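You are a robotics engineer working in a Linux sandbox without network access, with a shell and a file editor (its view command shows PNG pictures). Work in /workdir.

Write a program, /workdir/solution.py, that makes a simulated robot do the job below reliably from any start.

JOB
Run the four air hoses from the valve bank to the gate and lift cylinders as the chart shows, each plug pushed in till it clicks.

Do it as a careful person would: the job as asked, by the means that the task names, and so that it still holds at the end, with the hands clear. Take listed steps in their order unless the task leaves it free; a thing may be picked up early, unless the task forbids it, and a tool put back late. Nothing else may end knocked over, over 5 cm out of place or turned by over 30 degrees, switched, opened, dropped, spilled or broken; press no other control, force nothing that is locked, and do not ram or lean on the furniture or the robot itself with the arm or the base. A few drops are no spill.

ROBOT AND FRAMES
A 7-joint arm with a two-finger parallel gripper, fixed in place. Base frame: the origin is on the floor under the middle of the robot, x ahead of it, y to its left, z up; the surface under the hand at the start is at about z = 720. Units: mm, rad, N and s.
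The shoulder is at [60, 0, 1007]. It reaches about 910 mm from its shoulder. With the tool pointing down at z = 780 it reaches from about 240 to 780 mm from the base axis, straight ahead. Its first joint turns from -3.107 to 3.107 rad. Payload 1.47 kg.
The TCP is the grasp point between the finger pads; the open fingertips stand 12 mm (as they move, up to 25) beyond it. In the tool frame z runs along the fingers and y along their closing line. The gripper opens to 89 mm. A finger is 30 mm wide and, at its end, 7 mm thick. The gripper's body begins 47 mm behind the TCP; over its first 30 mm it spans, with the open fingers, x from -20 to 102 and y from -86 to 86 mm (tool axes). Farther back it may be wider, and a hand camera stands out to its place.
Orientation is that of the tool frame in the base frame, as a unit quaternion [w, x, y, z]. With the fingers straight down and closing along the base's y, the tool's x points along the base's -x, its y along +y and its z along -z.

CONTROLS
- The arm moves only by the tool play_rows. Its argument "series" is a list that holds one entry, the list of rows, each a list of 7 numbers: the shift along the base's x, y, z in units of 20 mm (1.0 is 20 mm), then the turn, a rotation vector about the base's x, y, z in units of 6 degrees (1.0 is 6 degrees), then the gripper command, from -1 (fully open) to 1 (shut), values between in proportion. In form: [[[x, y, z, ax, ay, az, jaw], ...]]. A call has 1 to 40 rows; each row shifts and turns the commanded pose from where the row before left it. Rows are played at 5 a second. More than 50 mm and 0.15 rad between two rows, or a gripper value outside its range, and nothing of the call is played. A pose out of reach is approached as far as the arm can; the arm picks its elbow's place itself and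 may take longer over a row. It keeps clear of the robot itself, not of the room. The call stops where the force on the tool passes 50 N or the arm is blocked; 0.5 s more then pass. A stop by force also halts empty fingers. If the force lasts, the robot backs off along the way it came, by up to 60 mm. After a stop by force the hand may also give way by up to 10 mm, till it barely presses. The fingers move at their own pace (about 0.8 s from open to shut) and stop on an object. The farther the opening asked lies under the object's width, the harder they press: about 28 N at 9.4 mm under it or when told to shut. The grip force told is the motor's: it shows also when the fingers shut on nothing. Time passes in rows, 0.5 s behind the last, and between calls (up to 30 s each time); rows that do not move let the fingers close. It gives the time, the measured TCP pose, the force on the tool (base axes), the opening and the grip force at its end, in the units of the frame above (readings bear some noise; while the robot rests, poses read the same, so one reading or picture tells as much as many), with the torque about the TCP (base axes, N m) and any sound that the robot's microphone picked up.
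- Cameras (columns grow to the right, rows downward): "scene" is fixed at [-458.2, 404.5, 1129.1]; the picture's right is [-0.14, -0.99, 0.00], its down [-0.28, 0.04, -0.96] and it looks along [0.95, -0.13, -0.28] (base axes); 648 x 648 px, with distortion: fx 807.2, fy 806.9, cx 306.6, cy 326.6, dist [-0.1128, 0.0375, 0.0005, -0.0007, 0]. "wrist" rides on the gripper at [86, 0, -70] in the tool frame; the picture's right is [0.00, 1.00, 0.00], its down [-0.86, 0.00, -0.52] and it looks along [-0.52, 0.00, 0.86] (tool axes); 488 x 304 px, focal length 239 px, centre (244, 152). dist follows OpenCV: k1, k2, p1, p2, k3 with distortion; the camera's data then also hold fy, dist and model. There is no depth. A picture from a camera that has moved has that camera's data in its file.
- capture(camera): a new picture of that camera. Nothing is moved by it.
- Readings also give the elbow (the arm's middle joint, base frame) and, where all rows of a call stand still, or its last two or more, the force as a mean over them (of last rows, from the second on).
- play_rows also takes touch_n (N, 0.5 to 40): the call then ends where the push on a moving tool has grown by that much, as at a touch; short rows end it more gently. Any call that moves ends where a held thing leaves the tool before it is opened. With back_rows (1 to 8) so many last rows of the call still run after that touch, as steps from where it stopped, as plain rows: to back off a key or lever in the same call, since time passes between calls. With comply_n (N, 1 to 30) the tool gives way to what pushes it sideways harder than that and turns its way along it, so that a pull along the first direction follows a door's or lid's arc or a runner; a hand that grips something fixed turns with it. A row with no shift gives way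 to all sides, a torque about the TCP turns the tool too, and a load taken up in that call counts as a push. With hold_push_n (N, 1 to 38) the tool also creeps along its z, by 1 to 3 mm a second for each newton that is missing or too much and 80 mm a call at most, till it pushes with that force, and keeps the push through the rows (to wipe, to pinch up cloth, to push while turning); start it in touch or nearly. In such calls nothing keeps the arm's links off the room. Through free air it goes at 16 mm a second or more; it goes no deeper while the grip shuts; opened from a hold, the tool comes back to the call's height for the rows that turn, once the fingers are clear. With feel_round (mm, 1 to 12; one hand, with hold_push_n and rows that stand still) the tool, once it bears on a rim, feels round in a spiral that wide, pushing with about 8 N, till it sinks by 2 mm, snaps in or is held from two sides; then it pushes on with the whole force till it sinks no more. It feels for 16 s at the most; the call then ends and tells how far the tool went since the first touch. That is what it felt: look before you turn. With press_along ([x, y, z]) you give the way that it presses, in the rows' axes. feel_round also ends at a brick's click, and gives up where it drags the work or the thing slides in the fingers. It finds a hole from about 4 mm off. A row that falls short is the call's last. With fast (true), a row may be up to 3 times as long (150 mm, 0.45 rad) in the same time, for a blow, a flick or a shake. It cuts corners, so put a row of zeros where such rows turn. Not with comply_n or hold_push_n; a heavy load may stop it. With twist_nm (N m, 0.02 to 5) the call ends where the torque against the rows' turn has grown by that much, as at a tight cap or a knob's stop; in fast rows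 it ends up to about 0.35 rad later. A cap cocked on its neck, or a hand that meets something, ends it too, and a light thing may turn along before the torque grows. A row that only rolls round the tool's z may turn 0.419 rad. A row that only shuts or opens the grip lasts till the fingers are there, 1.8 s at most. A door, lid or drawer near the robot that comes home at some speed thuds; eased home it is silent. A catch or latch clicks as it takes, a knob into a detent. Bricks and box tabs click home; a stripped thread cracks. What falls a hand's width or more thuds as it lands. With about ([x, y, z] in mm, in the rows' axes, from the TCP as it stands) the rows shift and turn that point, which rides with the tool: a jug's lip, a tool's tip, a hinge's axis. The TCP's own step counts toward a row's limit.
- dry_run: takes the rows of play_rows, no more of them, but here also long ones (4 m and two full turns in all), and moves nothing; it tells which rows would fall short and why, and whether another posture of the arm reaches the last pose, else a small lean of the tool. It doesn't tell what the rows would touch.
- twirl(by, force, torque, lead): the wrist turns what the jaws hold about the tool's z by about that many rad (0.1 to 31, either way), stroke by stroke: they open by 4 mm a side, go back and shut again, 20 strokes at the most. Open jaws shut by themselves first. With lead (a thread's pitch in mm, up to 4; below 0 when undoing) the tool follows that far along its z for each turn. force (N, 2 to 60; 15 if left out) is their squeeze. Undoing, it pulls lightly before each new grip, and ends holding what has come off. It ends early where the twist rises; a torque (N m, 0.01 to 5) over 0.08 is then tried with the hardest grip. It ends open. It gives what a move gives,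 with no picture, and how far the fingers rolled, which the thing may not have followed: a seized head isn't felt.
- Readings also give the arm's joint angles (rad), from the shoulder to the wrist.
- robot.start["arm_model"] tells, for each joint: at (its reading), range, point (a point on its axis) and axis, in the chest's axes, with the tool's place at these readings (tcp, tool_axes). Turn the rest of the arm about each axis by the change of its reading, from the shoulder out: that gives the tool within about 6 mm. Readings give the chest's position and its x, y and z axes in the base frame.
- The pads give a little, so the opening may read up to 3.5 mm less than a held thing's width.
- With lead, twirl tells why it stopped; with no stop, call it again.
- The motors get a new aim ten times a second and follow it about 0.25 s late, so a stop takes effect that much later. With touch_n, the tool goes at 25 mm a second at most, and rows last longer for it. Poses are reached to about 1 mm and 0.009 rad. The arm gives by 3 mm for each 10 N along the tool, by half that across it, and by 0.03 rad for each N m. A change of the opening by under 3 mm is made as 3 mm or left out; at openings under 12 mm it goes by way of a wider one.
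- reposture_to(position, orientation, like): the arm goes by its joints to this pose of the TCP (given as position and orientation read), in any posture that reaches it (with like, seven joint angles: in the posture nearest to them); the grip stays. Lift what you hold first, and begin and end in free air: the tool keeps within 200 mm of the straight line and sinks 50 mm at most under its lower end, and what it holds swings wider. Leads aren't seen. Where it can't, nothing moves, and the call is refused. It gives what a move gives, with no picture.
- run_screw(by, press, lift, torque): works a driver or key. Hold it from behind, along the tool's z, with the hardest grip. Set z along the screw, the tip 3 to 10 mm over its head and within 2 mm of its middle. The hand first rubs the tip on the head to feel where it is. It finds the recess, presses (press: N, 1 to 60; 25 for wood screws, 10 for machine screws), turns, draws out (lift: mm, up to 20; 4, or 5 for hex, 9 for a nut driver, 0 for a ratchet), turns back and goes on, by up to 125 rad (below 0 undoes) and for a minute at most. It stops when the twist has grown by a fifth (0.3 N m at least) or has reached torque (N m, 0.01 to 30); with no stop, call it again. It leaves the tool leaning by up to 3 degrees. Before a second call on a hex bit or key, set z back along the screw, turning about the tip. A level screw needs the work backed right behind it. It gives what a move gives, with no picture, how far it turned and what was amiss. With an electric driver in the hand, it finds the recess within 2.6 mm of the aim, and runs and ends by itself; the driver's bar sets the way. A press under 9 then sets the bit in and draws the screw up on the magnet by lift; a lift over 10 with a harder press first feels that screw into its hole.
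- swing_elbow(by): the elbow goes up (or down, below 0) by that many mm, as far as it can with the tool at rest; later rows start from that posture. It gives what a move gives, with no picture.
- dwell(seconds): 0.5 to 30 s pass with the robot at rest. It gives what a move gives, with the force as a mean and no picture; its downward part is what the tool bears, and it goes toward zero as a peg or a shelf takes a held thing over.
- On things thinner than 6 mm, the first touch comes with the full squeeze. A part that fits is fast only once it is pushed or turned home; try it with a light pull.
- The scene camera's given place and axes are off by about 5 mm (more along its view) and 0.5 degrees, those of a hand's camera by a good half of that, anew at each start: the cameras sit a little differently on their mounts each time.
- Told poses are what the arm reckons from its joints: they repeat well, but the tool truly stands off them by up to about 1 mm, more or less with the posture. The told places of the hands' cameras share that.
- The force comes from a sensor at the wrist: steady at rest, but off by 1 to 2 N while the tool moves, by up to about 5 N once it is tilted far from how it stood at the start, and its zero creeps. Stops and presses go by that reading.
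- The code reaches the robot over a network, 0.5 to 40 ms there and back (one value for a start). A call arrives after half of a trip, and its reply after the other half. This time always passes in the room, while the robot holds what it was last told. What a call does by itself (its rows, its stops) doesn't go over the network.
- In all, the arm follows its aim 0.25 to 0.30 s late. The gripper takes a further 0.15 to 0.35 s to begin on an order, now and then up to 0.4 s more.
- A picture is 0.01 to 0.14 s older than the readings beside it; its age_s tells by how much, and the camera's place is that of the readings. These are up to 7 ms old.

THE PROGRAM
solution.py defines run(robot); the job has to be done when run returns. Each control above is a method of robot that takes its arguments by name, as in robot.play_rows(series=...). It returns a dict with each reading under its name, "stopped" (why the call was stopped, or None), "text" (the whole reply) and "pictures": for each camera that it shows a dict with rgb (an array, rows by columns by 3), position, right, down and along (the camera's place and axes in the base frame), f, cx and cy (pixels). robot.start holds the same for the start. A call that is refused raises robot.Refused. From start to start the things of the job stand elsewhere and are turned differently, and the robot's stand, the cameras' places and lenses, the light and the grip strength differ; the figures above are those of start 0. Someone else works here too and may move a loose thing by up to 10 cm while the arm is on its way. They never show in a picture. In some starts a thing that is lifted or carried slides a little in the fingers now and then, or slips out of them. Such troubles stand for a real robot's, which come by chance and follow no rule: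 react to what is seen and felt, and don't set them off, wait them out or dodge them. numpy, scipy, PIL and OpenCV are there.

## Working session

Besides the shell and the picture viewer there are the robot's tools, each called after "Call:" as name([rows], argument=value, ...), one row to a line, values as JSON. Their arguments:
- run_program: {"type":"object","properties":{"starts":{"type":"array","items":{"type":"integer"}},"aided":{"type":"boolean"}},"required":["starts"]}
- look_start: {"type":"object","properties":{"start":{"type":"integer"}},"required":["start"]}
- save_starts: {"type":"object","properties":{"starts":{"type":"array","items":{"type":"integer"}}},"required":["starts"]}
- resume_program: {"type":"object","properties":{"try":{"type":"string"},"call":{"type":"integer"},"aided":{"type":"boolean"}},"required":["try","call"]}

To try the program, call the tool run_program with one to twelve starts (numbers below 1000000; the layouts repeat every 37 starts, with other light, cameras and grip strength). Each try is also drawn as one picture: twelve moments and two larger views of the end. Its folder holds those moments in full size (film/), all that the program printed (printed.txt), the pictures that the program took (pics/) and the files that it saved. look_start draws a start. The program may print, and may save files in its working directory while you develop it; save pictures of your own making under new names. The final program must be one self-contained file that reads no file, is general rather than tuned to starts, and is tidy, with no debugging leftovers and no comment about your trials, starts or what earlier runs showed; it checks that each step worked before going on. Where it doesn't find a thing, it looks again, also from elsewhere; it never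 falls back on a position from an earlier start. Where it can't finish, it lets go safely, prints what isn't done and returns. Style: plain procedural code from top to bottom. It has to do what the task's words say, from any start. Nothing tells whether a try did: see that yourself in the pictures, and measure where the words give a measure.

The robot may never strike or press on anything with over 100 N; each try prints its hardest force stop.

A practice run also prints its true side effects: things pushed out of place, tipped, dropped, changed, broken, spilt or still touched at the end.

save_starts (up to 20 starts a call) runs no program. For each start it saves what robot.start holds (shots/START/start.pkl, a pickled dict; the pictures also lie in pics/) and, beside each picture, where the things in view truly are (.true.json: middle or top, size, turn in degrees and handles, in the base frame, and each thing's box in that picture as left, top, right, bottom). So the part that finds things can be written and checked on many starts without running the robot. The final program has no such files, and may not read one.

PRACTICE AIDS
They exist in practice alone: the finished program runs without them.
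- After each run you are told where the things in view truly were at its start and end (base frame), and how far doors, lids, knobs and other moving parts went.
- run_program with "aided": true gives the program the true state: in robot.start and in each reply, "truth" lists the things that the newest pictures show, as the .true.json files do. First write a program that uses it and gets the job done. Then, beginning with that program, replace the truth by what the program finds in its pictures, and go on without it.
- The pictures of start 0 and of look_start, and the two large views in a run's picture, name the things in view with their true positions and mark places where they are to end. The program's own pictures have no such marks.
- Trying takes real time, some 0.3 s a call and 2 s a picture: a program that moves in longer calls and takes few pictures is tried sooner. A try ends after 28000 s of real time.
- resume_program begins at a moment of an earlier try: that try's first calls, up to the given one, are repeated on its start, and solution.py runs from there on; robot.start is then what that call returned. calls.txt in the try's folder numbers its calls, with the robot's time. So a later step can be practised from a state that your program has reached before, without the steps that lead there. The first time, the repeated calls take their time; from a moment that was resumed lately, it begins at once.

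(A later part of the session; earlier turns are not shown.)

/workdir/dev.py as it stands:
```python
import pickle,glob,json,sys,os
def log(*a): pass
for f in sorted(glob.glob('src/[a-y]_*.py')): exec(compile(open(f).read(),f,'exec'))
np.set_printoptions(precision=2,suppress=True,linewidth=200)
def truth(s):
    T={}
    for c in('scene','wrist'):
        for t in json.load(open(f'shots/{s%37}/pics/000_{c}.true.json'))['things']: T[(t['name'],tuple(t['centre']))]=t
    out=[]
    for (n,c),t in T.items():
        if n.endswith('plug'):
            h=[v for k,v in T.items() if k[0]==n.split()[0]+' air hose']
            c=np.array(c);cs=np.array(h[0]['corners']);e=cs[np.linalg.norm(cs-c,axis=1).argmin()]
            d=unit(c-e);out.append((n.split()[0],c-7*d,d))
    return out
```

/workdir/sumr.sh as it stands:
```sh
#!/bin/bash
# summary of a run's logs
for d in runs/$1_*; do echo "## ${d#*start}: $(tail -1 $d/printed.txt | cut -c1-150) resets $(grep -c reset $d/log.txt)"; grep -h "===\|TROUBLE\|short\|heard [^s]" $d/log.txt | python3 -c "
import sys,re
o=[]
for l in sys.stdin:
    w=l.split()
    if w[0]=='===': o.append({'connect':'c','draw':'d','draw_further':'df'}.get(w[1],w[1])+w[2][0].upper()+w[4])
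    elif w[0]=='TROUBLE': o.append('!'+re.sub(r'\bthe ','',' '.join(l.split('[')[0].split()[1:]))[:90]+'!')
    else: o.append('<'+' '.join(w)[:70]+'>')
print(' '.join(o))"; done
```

Call:
run_program(starts=[85,90,92,95,96,98,101,104,105,106,107,109])

```text
start 85: the program ran to its end; ended at 599 s after 377 calls; force stops 0; side effects: none; picture: runs/028_start85/film.png
truly, at the start (base frame, mm): red air hose middle [581.0, -222.0, 724.0]; red hose plug middle [585.0, 36.0, 728.0], turned 143.0 degrees; blue air hose middle [316.0, -118.0, 724.0]; blue hose plug middle [347.0, 138.0, 728.0], turned 21.0 degrees; blue hose plug middle [285.0, -375.0, 728.0], turned 162.0 degrees; yellow air hose middle [550.0, -146.0, 724.0]; yellow hose plug middle [562.0, 112.0, 728.0], turned 160.0 degrees; green air hose middle [380.0, -213.0, 724.0]; green hose plug middle [356.0, 44.0, 728.0], turned 98.0 degrees; green hose plug middle [404.0, -470.0, 728.0], turned 166.0 degrees
truly, at the end (base frame, mm): red air hose middle [307.0, -51.0, 741.0]; red hose plug middle [439.0, 10.0, 762.0], turned 91.0 degrees; red hose plug middle [439.0, -121.0, 762.0], turned 90.0 degrees; blue air hose middle [327.0, -321.0, 743.0]; blue hose plug middle [439.0, -167.0, 762.0], turned -89.0 degrees; blue hose plug middle [439.0, -480.0, 762.0], turned -94.0 degrees; yellow air hose middle [328.0, -53.0, 741.0]; yellow hose plug middle [439.0, 100.0, 762.0], turned -88.0 degrees; yellow hose plug middle [439.0, -213.0, 762.0], turned -93.0 degrees; green air hose middle [308.0, -313.0, 739.0]; green hose plug middle [439.0, -259.0, 762.0], turned -96.0 degrees; green hose plug middle [439.0, -390.0, 762.0], turned -116.0 degrees
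done 8

start 90: the program ran to its end; ended at 639 s after 393 calls; force stops 0; side effects: none; picture: runs/028_start90/film.png
truly, at the start (base frame, mm): red air hose middle [620.0, 383.0, 724.0]; red hose plug middle [474.0, 596.0, 728.0], turned 178.0 degrees; red hose plug middle [765.0, 170.0, 728.0], turned -171.0 degrees; blue air hose middle [358.0, 221.0, 724.0]; blue hose plug middle [201.0, 426.0, 728.0], turned 66.0 degrees; blue hose plug middle [515.0, 17.0, 728.0], turned -153.0 degrees; yellow air hose middle [711.0, 317.0, 724.0]; yellow hose plug middle [547.0, 516.0, 728.0], turned -158.0 degrees; yellow hose plug middle [875.0, 118.0, 728.0], turned 147.0 degrees; green air hose middle [471.0, 201.0, 724.0]; green hose plug middle [272.0, 365.0, 728.0], turned 143.0 degrees; green hose plug middle [671.0, 37.0, 728.0], turned -149.0 degrees
truly, at the end (base frame, mm): red air hose middle [324.0, 251.0, 740.0]; red hose plug middle [374.0, 388.0, 762.0], turned 136.0 degrees; red hose plug middle [467.0, 295.0, 762.0], turned 135.0 degrees; blue air hose middle [529.0, 75.0, 744.0]; blue hose plug middle [499.0, 263.0, 762.0], turned -45.0 degrees; blue hose plug middle [720.0, 42.0, 762.0], turned -49.0 degrees; yellow air hose middle [341.0, 265.0, 742.0]; yellow hose plug middle [311.0, 452.0, 762.0], turned 135.0 degrees; yellow hose plug middle [531.0, 230.0, 762.0], turned 135.0 degrees; green air hose middle [509.0, 68.0, 739.0]; green hose plug middle [564.0, 198.0, 762.0], turned -61.0 degrees; green hose plug middle [657.0, 105.0, 762.0], turned 140.0 degrees
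done 8

start 92: the program ran to its end; ended at 746 s after 465 calls; force stops 0; side effects: none; picture: runs/028_start92/film.png
truly, at the start (base frame, mm): red air hose middle [495.0, -192.0, 724.0]; red hose plug middle [504.0, 66.0, 728.0], turned 141.0 degrees; red hose plug middle [485.0, -450.0, 728.0], turned 152.0 degrees; blue air hose middle [245.0, -56.0, 724.0]; blue hose plug middle [230.0, 202.0, 728.0], turned 31.0 degrees; yellow air hose middle [594.0, -219.0, 724.0]; yellow hose plug middle [560.0, 37.0, 728.0], turned 170.0 degrees; yellow hose plug middle [627.0, -475.0, 728.0], turned 115.0 degrees; green air hose middle [329.0, -192.0, 724.0]; green hose plug middle [340.0, 66.0, 728.0], turned 92.0 degrees; green hose plug middle [318.0, -450.0, 728.0], turned 158.0 degrees
truly, at the end (base frame, mm): red air hose middle [257.0, 0.0, 739.0]; red hose plug middle [389.0, 60.0, 762.0], turned -83.0 degrees; red hose plug middle [389.0, -71.0, 762.0], turned 93.0 degrees; blue air hose middle [278.0, -270.0, 739.0]; blue hose plug middle [389.0, -117.0, 762.0], turned -91.0 degrees; blue hose plug middle [389.0, -430.0, 762.0], turned 111.0 degrees; yellow air hose middle [276.0, -4.0, 748.0]; yellow hose plug middle [389.0, 150.0, 762.0], turned -92.0 degrees; yellow hose plug middle [389.0, -163.0, 762.0], turned -95.0 degrees; green air hose middle [258.0, -280.0, 744.0]; green hose plug middle [389.0, -209.0, 762.0], turned 88.0 degrees; green hose plug middle [389.0, -340.0, 762.0], turned 82.0 degrees
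done 8

start 95: the program ran to its end; ended at 611 s after 383 calls; force stops 0; side effects: none; picture: runs/028_start95/film.png
truly, at the start (base frame, mm): red air hose middle [512.0, 455.0, 724.0]; red hose plug middle [327.0, 635.0, 728.0], turned -171.0 degrees; red hose plug middle [696.0, 275.0, 728.0], turned -160.0 degrees; blue air hose middle [454.0, 121.0, 724.0]; blue hose plug middle [275.0, 306.0, 728.0], turned 72.0 degrees; blue hose plug middle [634.0, -65.0, 728.0], turned -147.0 degrees; yellow air hose middle [635.0, 408.0, 724.0]; yellow hose plug middle [478.0, 613.0, 728.0], turned -160.0 degrees; yellow hose plug middle [792.0, 203.0, 728.0], turned 145.0 degrees; green air hose middle [366.0, 262.0, 724.0]; green hose plug middle [170.0, 430.0, 728.0], turned 142.0 degrees; green hose plug middle [561.0, 93.0, 728.0], turned -150.0 degrees
truly, at the end (base frame, mm): red air hose middle [289.0, 287.0, 739.0]; red hose plug middle [339.0, 423.0, 762.0], turned 133.0 degrees; red hose plug middle [431.0, 330.0, 761.0], turned 138.0 degrees; blue air hose middle [494.0, 110.0, 744.0]; blue hose plug middle [464.0, 298.0, 762.0], turned -44.0 degrees; blue hose plug middle [685.0, 77.0, 762.0], turned 136.0 degrees; yellow air hose middle [305.0, 299.0, 748.0]; yellow hose plug middle [275.0, 487.0, 762.0], turned 143.0 degrees; yellow hose plug middle [496.0, 266.0, 762.0], turned 134.0 degrees; green air hose middle [474.0, 102.0, 739.0]; green hose plug middle [529.0, 233.0, 762.0], turned -47.0 degrees; green hose plug middle [622.0, 141.0, 762.0], turned -47.0 degrees
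done 8

start 96: the program ran to its end; ended at 809 s after 482 calls; force stops 1, the hardest at 50 N; side effects: none; picture: runs/028_start96/film.png
truly, at the start (base frame, mm): red air hose middle [677.0, 284.0, 724.0]; red hose plug middle [495.0, 462.0, 728.0], turned 75.0 degrees; red hose plug middle [898.0, 157.0, 728.0], turned -119.0 degrees; blue air hose middle [588.0, 56.0, 724.0]; blue hose plug middle [422.0, 253.0, 728.0], turned 68.0 degrees; blue hose plug middle [755.0, -141.0, 728.0], turned -150.0 degrees; yellow air hose middle [751.0, 212.0, 726.0]; yellow hose plug middle [593.0, 417.0, 728.0], turned -139.0 degrees; yellow hose plug middle [904.0, 5.0, 728.0], turned 38.0 degrees; green air hose middle [531.0, 39.0, 724.0]; green hose plug middle [353.0, 226.0, 728.0], turned 138.0 degrees; green hose plug middle [709.0, -148.0, 728.0], turned -156.0 degrees
truly, at the end (base frame, mm): red air hose middle [395.0, 180.0, 740.0]; red hose plug middle [445.0, 317.0, 762.0], turned 137.0 degrees; red hose plug middle [537.0, 224.0, 762.0], turned 136.0 degrees; blue air hose middle [600.0, 4.0, 743.0]; blue hose plug middle [570.0, 192.0, 762.0], turned 134.0 degrees; blue hose plug middle [791.0, -29.0, 762.0], turned 135.0 degrees; yellow air hose middle [413.0, 196.0, 740.0]; yellow hose plug middle [381.0, 381.0, 762.0], turned 132.0 degrees; yellow hose plug middle [602.0, 160.0, 762.0], turned 135.0 degrees; green air hose middle [580.0, -3.0, 739.0]; green hose plug middle [635.0, 127.0, 762.0], turned -51.0 degrees; green hose plug middle [728.0, 34.0, 762.0], turned -48.0 degrees
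done 8

start 98: the program ran to its end; ended at 663 s after 423 calls; force stops 0; side effects: none; picture: runs/028_start98/film.png
truly, at the start (base frame, mm): red air hose middle [583.0, 333.0, 724.0]; red hose plug middle [393.0, 508.0, 728.0], turned 102.0 degrees; red hose plug middle [773.0, 158.0, 728.0], turned -165.0 degrees; blue air hose middle [408.0, 193.0, 724.0]; blue hose plug middle [234.0, 383.0, 728.0], turned 71.0 degrees; blue hose plug middle [583.0, 3.0, 728.0], turned -148.0 degrees; yellow air hose middle [677.0, 305.0, 724.0]; yellow hose plug middle [474.0, 463.0, 728.0], turned 94.0 degrees; yellow hose plug middle [887.0, 154.0, 728.0], turned -175.0 degrees; green air hose middle [459.0, 110.0, 724.0]; green hose plug middle [290.0, 304.0, 728.0], turned 117.0 degrees
truly, at the end (base frame, mm): red air hose middle [359.0, 217.0, 740.0]; red hose plug middle [409.0, 353.0, 762.0], turned -49.0 degrees; red hose plug middle [502.0, 260.0, 762.0], turned 136.0 degrees; blue air hose middle [565.0, 38.0, 746.0]; blue hose plug middle [535.0, 227.0, 762.0], turned -42.0 degrees; blue hose plug middle [756.0, 6.0, 762.0], turned 137.0 degrees; yellow air hose middle [376.0, 230.0, 741.0]; yellow hose plug middle [346.0, 416.0, 762.0], turned -42.0 degrees; yellow hose plug middle [567.0, 195.0, 762.0], turned -46.0 degrees; green air hose middle [556.0, 20.0, 743.0]; green hose plug middle [600.0, 162.0, 762.0], turned 137.0 degrees; green hose plug middle [692.0, 70.0, 762.0], turned -41.0 degrees
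done 8

start 101: the program ran to its end; ended at 624 s after 406 calls; force stops 0; side effects: none; picture: runs/028_start101/film.png
truly, at the start (base frame, mm): red air hose middle [555.0, 326.0, 725.0]; red hose plug middle [453.0, 558.0, 728.0], turned 14.0 degrees; red hose plug middle [722.0, 136.0, 728.0], turned -125.0 degrees; blue air hose middle [424.0, 163.0, 724.0]; blue hose plug middle [225.0, 327.0, 728.0], turned 79.0 degrees; blue hose plug middle [623.0, -2.0, 728.0], turned -140.0 degrees; yellow air hose middle [562.0, 355.0, 724.0]; yellow hose plug middle [369.0, 525.0, 728.0], turned 70.0 degrees; yellow hose plug middle [755.0, 185.0, 728.0], turned 78.0 degrees; green air hose middle [504.0, 19.0, 724.0]; green hose plug middle [330.0, 210.0, 728.0], turned 135.0 degrees; green hose plug middle [678.0, -171.0, 728.0], turned -157.0 degrees
truly, at the end (base frame, mm): red air hose middle [324.0, 181.0, 739.0]; red hose plug middle [374.0, 317.0, 762.0], turned -41.0 degrees; red hose plug middle [467.0, 225.0, 762.0], turned 137.0 degrees; blue air hose middle [529.0, 4.0, 744.0]; blue hose plug middle [499.0, 192.0, 762.0], turned -42.0 degrees; blue hose plug middle [720.0, -29.0, 762.0], turned 137.0 degrees; yellow air hose middle [340.0, 193.0, 747.0]; yellow hose plug middle [310.0, 381.0, 762.0], turned -41.0 degrees; yellow hose plug middle [532.0, 160.0, 762.0], turned -48.0 degrees; green air hose middle [510.0, -4.0, 739.0]; green hose plug middle [564.0, 127.0, 762.0], turned -46.0 degrees; green hose plug middle [657.0, 35.0, 762.0], turned -50.0 degrees
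done 8

start 104: the program ran to its end; ended at 688 s after 410 calls; force stops 0; side effects: none; picture: runs/028_start104/film.png
truly, at the start (base frame, mm): red air hose middle [572.0, 281.0, 724.0]; red hose plug middle [382.0, 455.0, 728.0], turned -169.0 degrees; red hose plug middle [762.0, 107.0, 728.0], turned -158.0 degrees; blue air hose middle [344.0, 152.0, 724.0]; blue hose plug middle [170.0, 342.0, 728.0], turned 70.0 degrees; blue hose plug middle [519.0, -38.0, 728.0], turned -148.0 degrees; yellow air hose middle [657.0, 349.0, 724.0]; yellow hose plug middle [478.0, 535.0, 728.0], turned -153.0 degrees; yellow hose plug middle [836.0, 162.0, 728.0], turned 151.0 degrees; green air hose middle [385.0, 205.0, 724.0]; green hose plug middle [226.0, 408.0, 728.0], turned 132.0 degrees; green hose plug middle [544.0, 2.0, 728.0], turned -161.0 degrees
truly, at the end (base frame, mm): red air hose middle [288.0, 217.0, 739.0]; red hose plug middle [339.0, 353.0, 762.0], turned -43.0 degrees; red hose plug middle [431.0, 260.0, 762.0], turned -80.0 degrees; blue air hose middle [494.0, 39.0, 744.0]; blue hose plug middle [464.0, 228.0, 762.0], turned -45.0 degrees; blue hose plug middle [685.0, 6.0, 762.0], turned 135.0 degrees; yellow air hose middle [305.0, 228.0, 748.0]; yellow hose plug middle [275.0, 416.0, 762.0], turned -109.0 degrees; yellow hose plug middle [496.0, 195.0, 762.0], turned 136.0 degrees; green air hose middle [474.0, 32.0, 739.0]; green hose plug middle [529.0, 163.0, 762.0], turned -54.0 degrees; green hose plug middle [622.0, 70.0, 762.0], turned -178.0 degrees
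done 8

start 105: the program ran to its end; ended at 598 s after 383 calls; force stops 0; side effects: none; picture: runs/028_start105/film.png
truly, at the start (base frame, mm): red air hose middle [573.0, 313.0, 724.0]; red hose plug middle [391.0, 495.0, 728.0], turned -171.0 degrees; red hose plug middle [756.0, 131.0, 728.0], turned -160.0 degrees; blue air hose middle [470.0, 151.0, 724.0]; blue hose plug middle [297.0, 343.0, 728.0], turned 70.0 degrees; blue hose plug middle [643.0, -40.0, 728.0], turned -148.0 degrees; yellow air hose middle [582.0, 259.0, 724.0]; yellow hose plug middle [399.0, 441.0, 728.0], turned -152.0 degrees; yellow hose plug middle [765.0, 77.0, 728.0], turned 153.0 degrees; green air hose middle [338.0, 178.0, 724.0]; green hose plug middle [152.0, 357.0, 728.0], turned 140.0 degrees; green hose plug middle [524.0, 0.0, 728.0], turned -153.0 degrees
truly, at the end (base frame, mm): red air hose middle [289.0, 216.0, 739.0]; red hose plug middle [339.0, 353.0, 762.0], turned 135.0 degrees; red hose plug middle [431.0, 260.0, 762.0], turned 135.0 degrees; blue air hose middle [494.0, 39.0, 744.0]; blue hose plug middle [464.0, 227.0, 762.0], turned -46.0 degrees; blue hose plug middle [685.0, 6.0, 762.0], turned -48.0 degrees; yellow air hose middle [304.0, 228.0, 748.0]; yellow hose plug middle [275.0, 416.0, 762.0], turned -47.0 degrees; yellow hose plug middle [496.0, 195.0, 762.0], turned -46.0 degrees; green air hose middle [475.0, 31.0, 739.0]; green hose plug middle [529.0, 162.0, 762.0], turned -51.0 degrees; green hose plug middle [621.0, 70.0, 762.0], turned 142.0 degrees
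done 8

start 106: the program ran to its end; ended at 677 s after 418 calls; force stops 0; side effects: none; picture: runs/028_start106/film.png
truly, at the start (base frame, mm): red air hose middle [487.0, -272.0, 724.0]; red hose plug middle [504.0, -14.0, 728.0], turned 140.0 degrees; red hose plug middle [470.0, -529.0, 728.0], turned 151.0 degrees; blue air hose middle [245.0, -74.0, 724.0]; blue hose plug middle [245.0, 184.0, 728.0], turned 28.0 degrees; blue hose plug middle [246.0, -332.0, 728.0], turned 170.0 degrees; yellow air hose middle [552.0, -92.0, 724.0]; yellow hose plug middle [518.0, 164.0, 728.0], turned 170.0 degrees; yellow hose plug middle [587.0, -347.0, 728.0], turned 115.0 degrees; green air hose middle [327.0, -231.0, 724.0]; green hose plug middle [333.0, 27.0, 728.0], turned 93.0 degrees; green hose plug middle [320.0, -489.0, 728.0], turned 159.0 degrees
truly, at the end (base frame, mm): red air hose middle [257.0, 0.0, 739.0]; red hose plug middle [389.0, 60.0, 762.0], turned 89.0 degrees; red hose plug middle [389.0, -71.0, 762.0], turned 91.0 degrees; blue air hose middle [278.0, -268.0, 739.0]; blue hose plug middle [389.0, -117.0, 762.0], turned -91.0 degrees; blue hose plug middle [389.0, -429.0, 762.0], turned -96.0 degrees; yellow air hose middle [277.0, -4.0, 748.0]; yellow hose plug middle [389.0, 150.0, 762.0], turned 113.0 degrees; yellow hose plug middle [389.0, -163.0, 762.0], turned 92.0 degrees; green air hose middle [258.0, -281.0, 744.0]; green hose plug middle [389.0, -209.0, 762.0], turned 88.0 degrees; green hose plug middle [389.0, -340.0, 762.0], turned -86.0 degrees
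done 8

start 107: the program ran to its end; ended at 660 s after 407 calls; force stops 0; side effects: none; picture: runs/028_start107/film.png
truly, at the start (base frame, mm): red air hose middle [629.0, 212.0, 724.0]; red hose plug middle [453.0, 401.0, 728.0], turned -174.0 degrees; blue air hose middle [504.0, 36.0, 724.0]; blue hose plug middle [305.0, 200.0, 728.0], turned 78.0 degrees; blue hose plug middle [703.0, -128.0, 728.0], turned -140.0 degrees; yellow air hose middle [638.0, 342.0, 724.0]; yellow hose plug middle [451.0, 520.0, 728.0], turned -151.0 degrees; yellow hose plug middle [825.0, 164.0, 728.0], turned 154.0 degrees; green air hose middle [396.0, 194.0, 724.0]; green hose plug middle [190.0, 350.0, 728.0], turned 147.0 degrees; green hose plug middle [602.0, 39.0, 728.0], turned -146.0 degrees
truly, at the end (base frame, mm): red air hose middle [324.0, 181.0, 739.0]; red hose plug middle [374.0, 317.0, 762.0], turned -43.0 degrees; red hose plug middle [467.0, 225.0, 762.0], turned 137.0 degrees; blue air hose middle [530.0, 4.0, 744.0]; blue hose plug middle [499.0, 192.0, 762.0], turned -42.0 degrees; blue hose plug middle [720.0, -29.0, 762.0], turned 136.0 degrees; yellow air hose middle [340.0, 192.0, 748.0]; yellow hose plug middle [311.0, 381.0, 762.0], turned -69.0 degrees; yellow hose plug middle [532.0, 160.0, 762.0], turned 136.0 degrees; green air hose middle [511.0, -5.0, 739.0]; green hose plug middle [564.0, 127.0, 762.0], turned -44.0 degrees; green hose plug middle [657.0, 35.0, 762.0], turned -55.0 degrees
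done 8

start 109: the program ran to its end; ended at 750 s after 474 calls; force stops 0; side effects: none; picture: runs/028_start109/film.png
truly, at the start (base frame, mm): red air hose middle [214.0, 561.0, 724.0]; red hose plug middle [-43.0, 539.0, 728.0], turned -122.0 degrees; red hose plug middle [472.0, 582.0, 728.0], turned -111.0 degrees; blue air hose middle [119.0, 344.0, 724.0]; blue hose plug middle [-134.0, 397.0, 728.0], turned 87.0 degrees; blue hose plug middle [371.0, 288.0, 728.0], turned -106.0 degrees; yellow air hose middle [109.0, 607.0, 724.0]; yellow hose plug middle [-147.0, 577.0, 728.0], turned -100.0 degrees; yellow hose plug middle [365.0, 638.0, 728.0], turned -156.0 degrees; green air hose middle [268.0, 313.0, 726.0]; green hose plug middle [11.0, 296.0, 728.0], turned 93.0 degrees; green hose plug middle [526.0, 330.0, 728.0], turned -86.0 degrees
truly, at the end (base frame, mm): red air hose middle [49.0, 307.0, 740.0]; red hose plug middle [-10.0, 439.0, 762.0], turned -3.0 degrees; red hose plug middle [121.0, 439.0, 762.0], turned -179.0 degrees; blue air hose middle [320.0, 328.0, 739.0]; blue hose plug middle [167.0, 439.0, 762.0], turned 0.0 degrees; blue hose plug middle [480.0, 439.0, 762.0], turned -13.0 degrees; yellow air hose middle [54.0, 328.0, 741.0]; yellow hose plug middle [-100.0, 439.0, 762.0], turned 4.0 degrees; yellow hose plug middle [213.0, 439.0, 762.0], turned -178.0 degrees; green air hose middle [320.0, 308.0, 740.0]; green hose plug middle [259.0, 439.0, 762.0], turned -6.0 degrees; green hose plug middle [390.0, 439.0, 762.0], turned -8.0 degrees
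the hand fell 43 mm short (out of reach)
done 8
```

```bash
cd /workdir; ./sumr.sh 028
```

```text
## 101: done 8 resets 5
cB21 dG53 cB80 cB103 cG133 cG165 dR207 cR240 cR270 dY306 cY336 cY368
## 104: done 8 resets 4
dB19 cB44 cB74 cG101 cG133 dR171 cR201 !red plug did not click into valve 1 399.1 230 None! cR244 cR273 dY312 cY342 cY374
## 105: done 8 resets 7
dG21 cB46 cB78 cG112 cG142 dR178 cR211 cR242 dY281 cY311 cY346
## 106: done 8 resets 4
dB19 dG44 cB67 cB97 cB120 cG147 cG175 dR211 cR241 cR274 dY312 cY346 cY378
## 107: done 8 resets 3
dB19 cB44 cB72 cB95 cG127 cG157 dR195 cR226 cR268 dY306 cY336 cY368
## 109: done 8 resets 18
dG21 !hand fell 74 mm short (out of reach) 62.9 35 None! <heard thud 38> cB48 !something is in way of blue plug 96.5 60 stopped in row 8: force on tool changed by as muc! dfB71 cB97 cB129 cB154 cG186 cG218 dY255 cY291 cY324 dR363 cR399 cR432
## 85: done 8 resets 4
dG21 cB46 cB79 cG109 cG140 dY176 cY209 cY240 dR279 cR311 cR342
## 90: done 8 resets 4
dG19 cB45 cB77 cG111 cG141 dY179 cY212 cY255 dR291 cR321 cR352
## 92: done 8 resets 5
dB19 dG44 cB67 !something is in way of blue plug 128.8 76 stopped in row 8: force on tool changed by as mu! dfB87 cB113 cB145 cB168 cG196 cG225 dR263 cR294 cR326 dY362 cY395 cY426
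## 95: done 8 resets 3
dB19 cB42 cB77 cG111 cG142 dR180 cR211 cR252 dY287 cY320 cY348
## 96: done 8 resets 4
dG19 cB45 cB76 cG108 cG138 dY175 cY205 !something is in way of yellow plug 346.3 214 None! lay_outY229 cY261 cY294 dR333 cR363 cR394 cR436
## 98: done 8 resets 4
dG19 cB42 cB75 cB101 cG129 cG152 cG185 dY224 cY254 cY284 dR320 cR353 cR384
```

```bash
cd /workdir && ls runs | tail -3 && head -30 runs/028_start109/log.txt | grep -v "^steps" | sed 's/the force on the tool changed.*tool got//' | cut -c1-220; sed -n 28,40p runs/028_start109/calls.txt | tr '\n' ';'; echo; for s in 92 96; do grep -B3 TROUBLE runs/028_start$s/log.txt | sed 's/the force on the tool changed.*tool got//' | cut -c1-220; done; grep -B14 TROUBLE runs/028_start104/log.txt | cut -c1-200; awk '/=== connect red/' runs/028_start96/log.txt; grep "push" runs/028_start96/log.txt | awk '{print}' | cut -c1-120 | tail -12
```

```text
028_start95
028_start96
028_start98
   reset [ 1.   0.3  0.7  1.6 -0.1  1.3 -2.8] [ 0.8  0.2  0.8  1.8 -0.2  1.2 -2.7]
fit 26 26 [0, 1, 2, 3, 4, 5, 6, 7, 8, 9, 10, 11] [188.8 449.4   1.6   0.1  -0.4  -0.5  -0.4   2.7   3.3   1. ] [-0.1  0.1 -0. ] 0.2181714565628924
=== draw green 39.5 21
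   reset [ 1.   0.3  0.7  1.6 -0.1  1.3 -1.7] [ 1.1  0.2  0.5  1.8 -0.1  1.1 -1.6]
close green [-171.  -154.5    6.7] [-175.5   -3.8] 0.86
hover [0.5 0.4 0. ] -0.3 0.88
grip 0.6 [ 1.9  0.6 17.6] 15.6 [0.1, 0.0, 0.0]
   put down -355.0 -96.0
TROUBLE the hand fell 74 mm short (out of reach) 62.9 35 None [-296.  -114.    92.9] [ 2.3 -0.  -0.2  2.6 -0.   0.6 -1.1]
   put down -297.72285938515364 -116.0
   heard thud 38
   reset [ 1.   0.3  0.7  1.6 -0.1  1.3 -0.1] [ 1.   0.2  0.5  1.8 -0.1  1.1  0. ]
=== connect blue 80.0 48
close blue [ 173.7 -160.4    7.7] [-11.6  -2.5] 0.94
hover [0.3 0.4 0. ] 0.8 0.95
TROUBLE something is in the way of the blue plug 96.5 60 stopped in row 8:  [ 171.8 -159.3   40.6] [ 1.   0.2 -0.2  2.4  0.1  0.5  0.9]
   reset [ 1.   0.3  0.7  1.6 -0.1  1.3 -0.1] [ 1.1  0.2  0.5  1.8 -0.1  1.2  0. ]
=== draw_further blue 111.7 71
close blue [-316.   -54.5    6.8] [169.7  -4.4] 0.98
hover [0.3 0.3 0. ] -0.6 0.94
grip 2.4 [ 5.7 -2.2 21. ] 16.0 [1.0, 1.3, 4.6]
   put down -367.19141282604437 -66.0
   reset [ 1.2  0.3  0.   1.6 -0.   1.3 -0.4] [ 1.2  0.2  0.   1.8 -0.   1.1 -0.3]
=== connect blue 154.1 97
close blue [ 127.1 -150.8    7.8] [-12.3  -4.1] 0.97
hover [0.3 1.  0. ] 0.3 0.96
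28 48.9 s play_rows;29 52.5 s play_rows;30 53.2 s play_rows;31 53.3 s capture;32 55.8 s play_rows;33 57.8 s play_rows;34 59.5 s play_rows;35 62.9 s play_rows;36 63.6 s play_rows;37 64.6 s play_rows;38 66.0 s play_rows;39 67.1 s play_rows;40 69.3 s play_rows;
=== connect blue 114.9 67
close blue [165.3 -99.1   7. ] [ 3.2 -4. ] 0.97
hover [-0.1 -0.6  0. ] -0.1 0.94
TROUBLE something is in the way of the blue plug 128.8 76 stopped in row 8:  [164.3 -98.4  40.8] [-0.2  0.2 -0.7  2.5  0.3  0.4  0.4]
=== connect yellow 331.5 205
close yellow [-24.6  98.    9.3] [11.3 -5.7] 0.9
hover [-1.  0.  0.] 1.1 0.82
TROUBLE something is in the way of the yellow plug 346.3 214 None [-28.2 104.7  33.3] [ 0.5  1.1 -0.   0.9 -0.1  1.3  1.1]
steps [(33, 'r', 'connect', [-49.0, 106.0]), (41, 'r', 'connect', [-49.0, 106.0]), (65, 'r', 'lay_out', [-501.0, -80.0]), (68, 'r', 'lay_out', [-49.0, 106.0])]
=== connect red 322.3 201
close red [-48.3 106.3   9.2] [ 17.4 -15.2] 0.97
hover [-1.9  0.9  0.1] 1.3 0.96
grip 0.9 [-2.   0.4 19.4] 16.1 [-0.4, 1.2, -0.3]
   push valve 1 11.8 [ 5.9 -0.4 -0.8] [-0.  -0.8 -0.6] None 16.1
   push valve 1 9.2 [10.1  0.  -6.2] [-2.8 -1.2 -1.6] None 16.1
   push valve 1 3.7 [16.6  0.2 -3.2] [-0.8 -0.7  0.4] None 15.6
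   push valve 1 7.8 [ 9.8 -0.2  1. ] [-1.4 -0.6  2.6] None 15.6
   push valve 1 0.9 [17.3 -0.2 -0.2] [-1.6 -1.5  1.3] None 15.6
   push valve 1 1.0 [17.4 -0.2 -0.2] [-4.9 -1.8 -0.9] None 15.6
   push valve 1 7.8 [10.1 -0.1  0.7] [-1.  -1.4  0.8] None 15.6
   push valve 1 2.4 [16.7 -1.5 -1.6] [-1.5 -0.7  0.9] None 15.6
   push valve 1 2.3 [17.  -1.4 -1.5] [-3.6 -1.6  0.6] None 15.6
TROUBLE the red plug did not click into valve 1 399.1 230 None [-69.5 -32.4  61. ] [ 1.   0.3 -0.4  2.3  0.1  0.7 -0.2]
=== connect red 593.4 363
=== connect red 637.0 394
=== connect red 715.0 436
   push gate A -2.0 [20.5 -0.4  0.5] [-3.1  1.   0. ] snap 15.7
   push valve 1 12.6 [5.7 0.3 0.6] [0.1 0.5 0.2] None 15.7
   push valve 1 9.2 [ 9.8  0.1 -5.7] [-2.7  0.2 -1.5] None 15.7
   push valve 1 8.5 [10.8 -0.  -5.7] [-4.3  0.1 -1.2] None 15.7
   push valve 1 10.3 [ 7.8 -0.7 -0.3] [ 0.7  0.3 -0.2] None 15.7
   push valve 1 9.5 [ 9.6 -1.8 -4.5] [-3.8 -0.1 -1.9] None 15.7
   push valve 1 -4.1 [24.1 -1.7  0.3] [-36.5  -3.3  -4.3] snap 15.7
   push gate B 10.4 [ 7.7 -0.1  2.5] [-0.1  0.3  2.2] None 15.7
   push gate B 5.1 [13.4 -0.3  1. ] [-0.7  1.   1. ] None 15.7
   push gate B 4.4 [14.5 -0.4  1. ] [-2.6  1.  -0.5] None 15.7
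   push gate B 10.2 [7.8 0.1 1. ] [0.3 0.4 2. ] None 15.7
   push gate B -2.3 [22.3 -1.  -4.9] [-1.4  0.1  0.9] snap 15.7
```

```bash
cd /workdir && python3 pan.py /tmp/a.png 4 runs/028_start109:0:160 runs/028_start92:40:170 runs/028_start96:170:440
```

```text
(no output)
```

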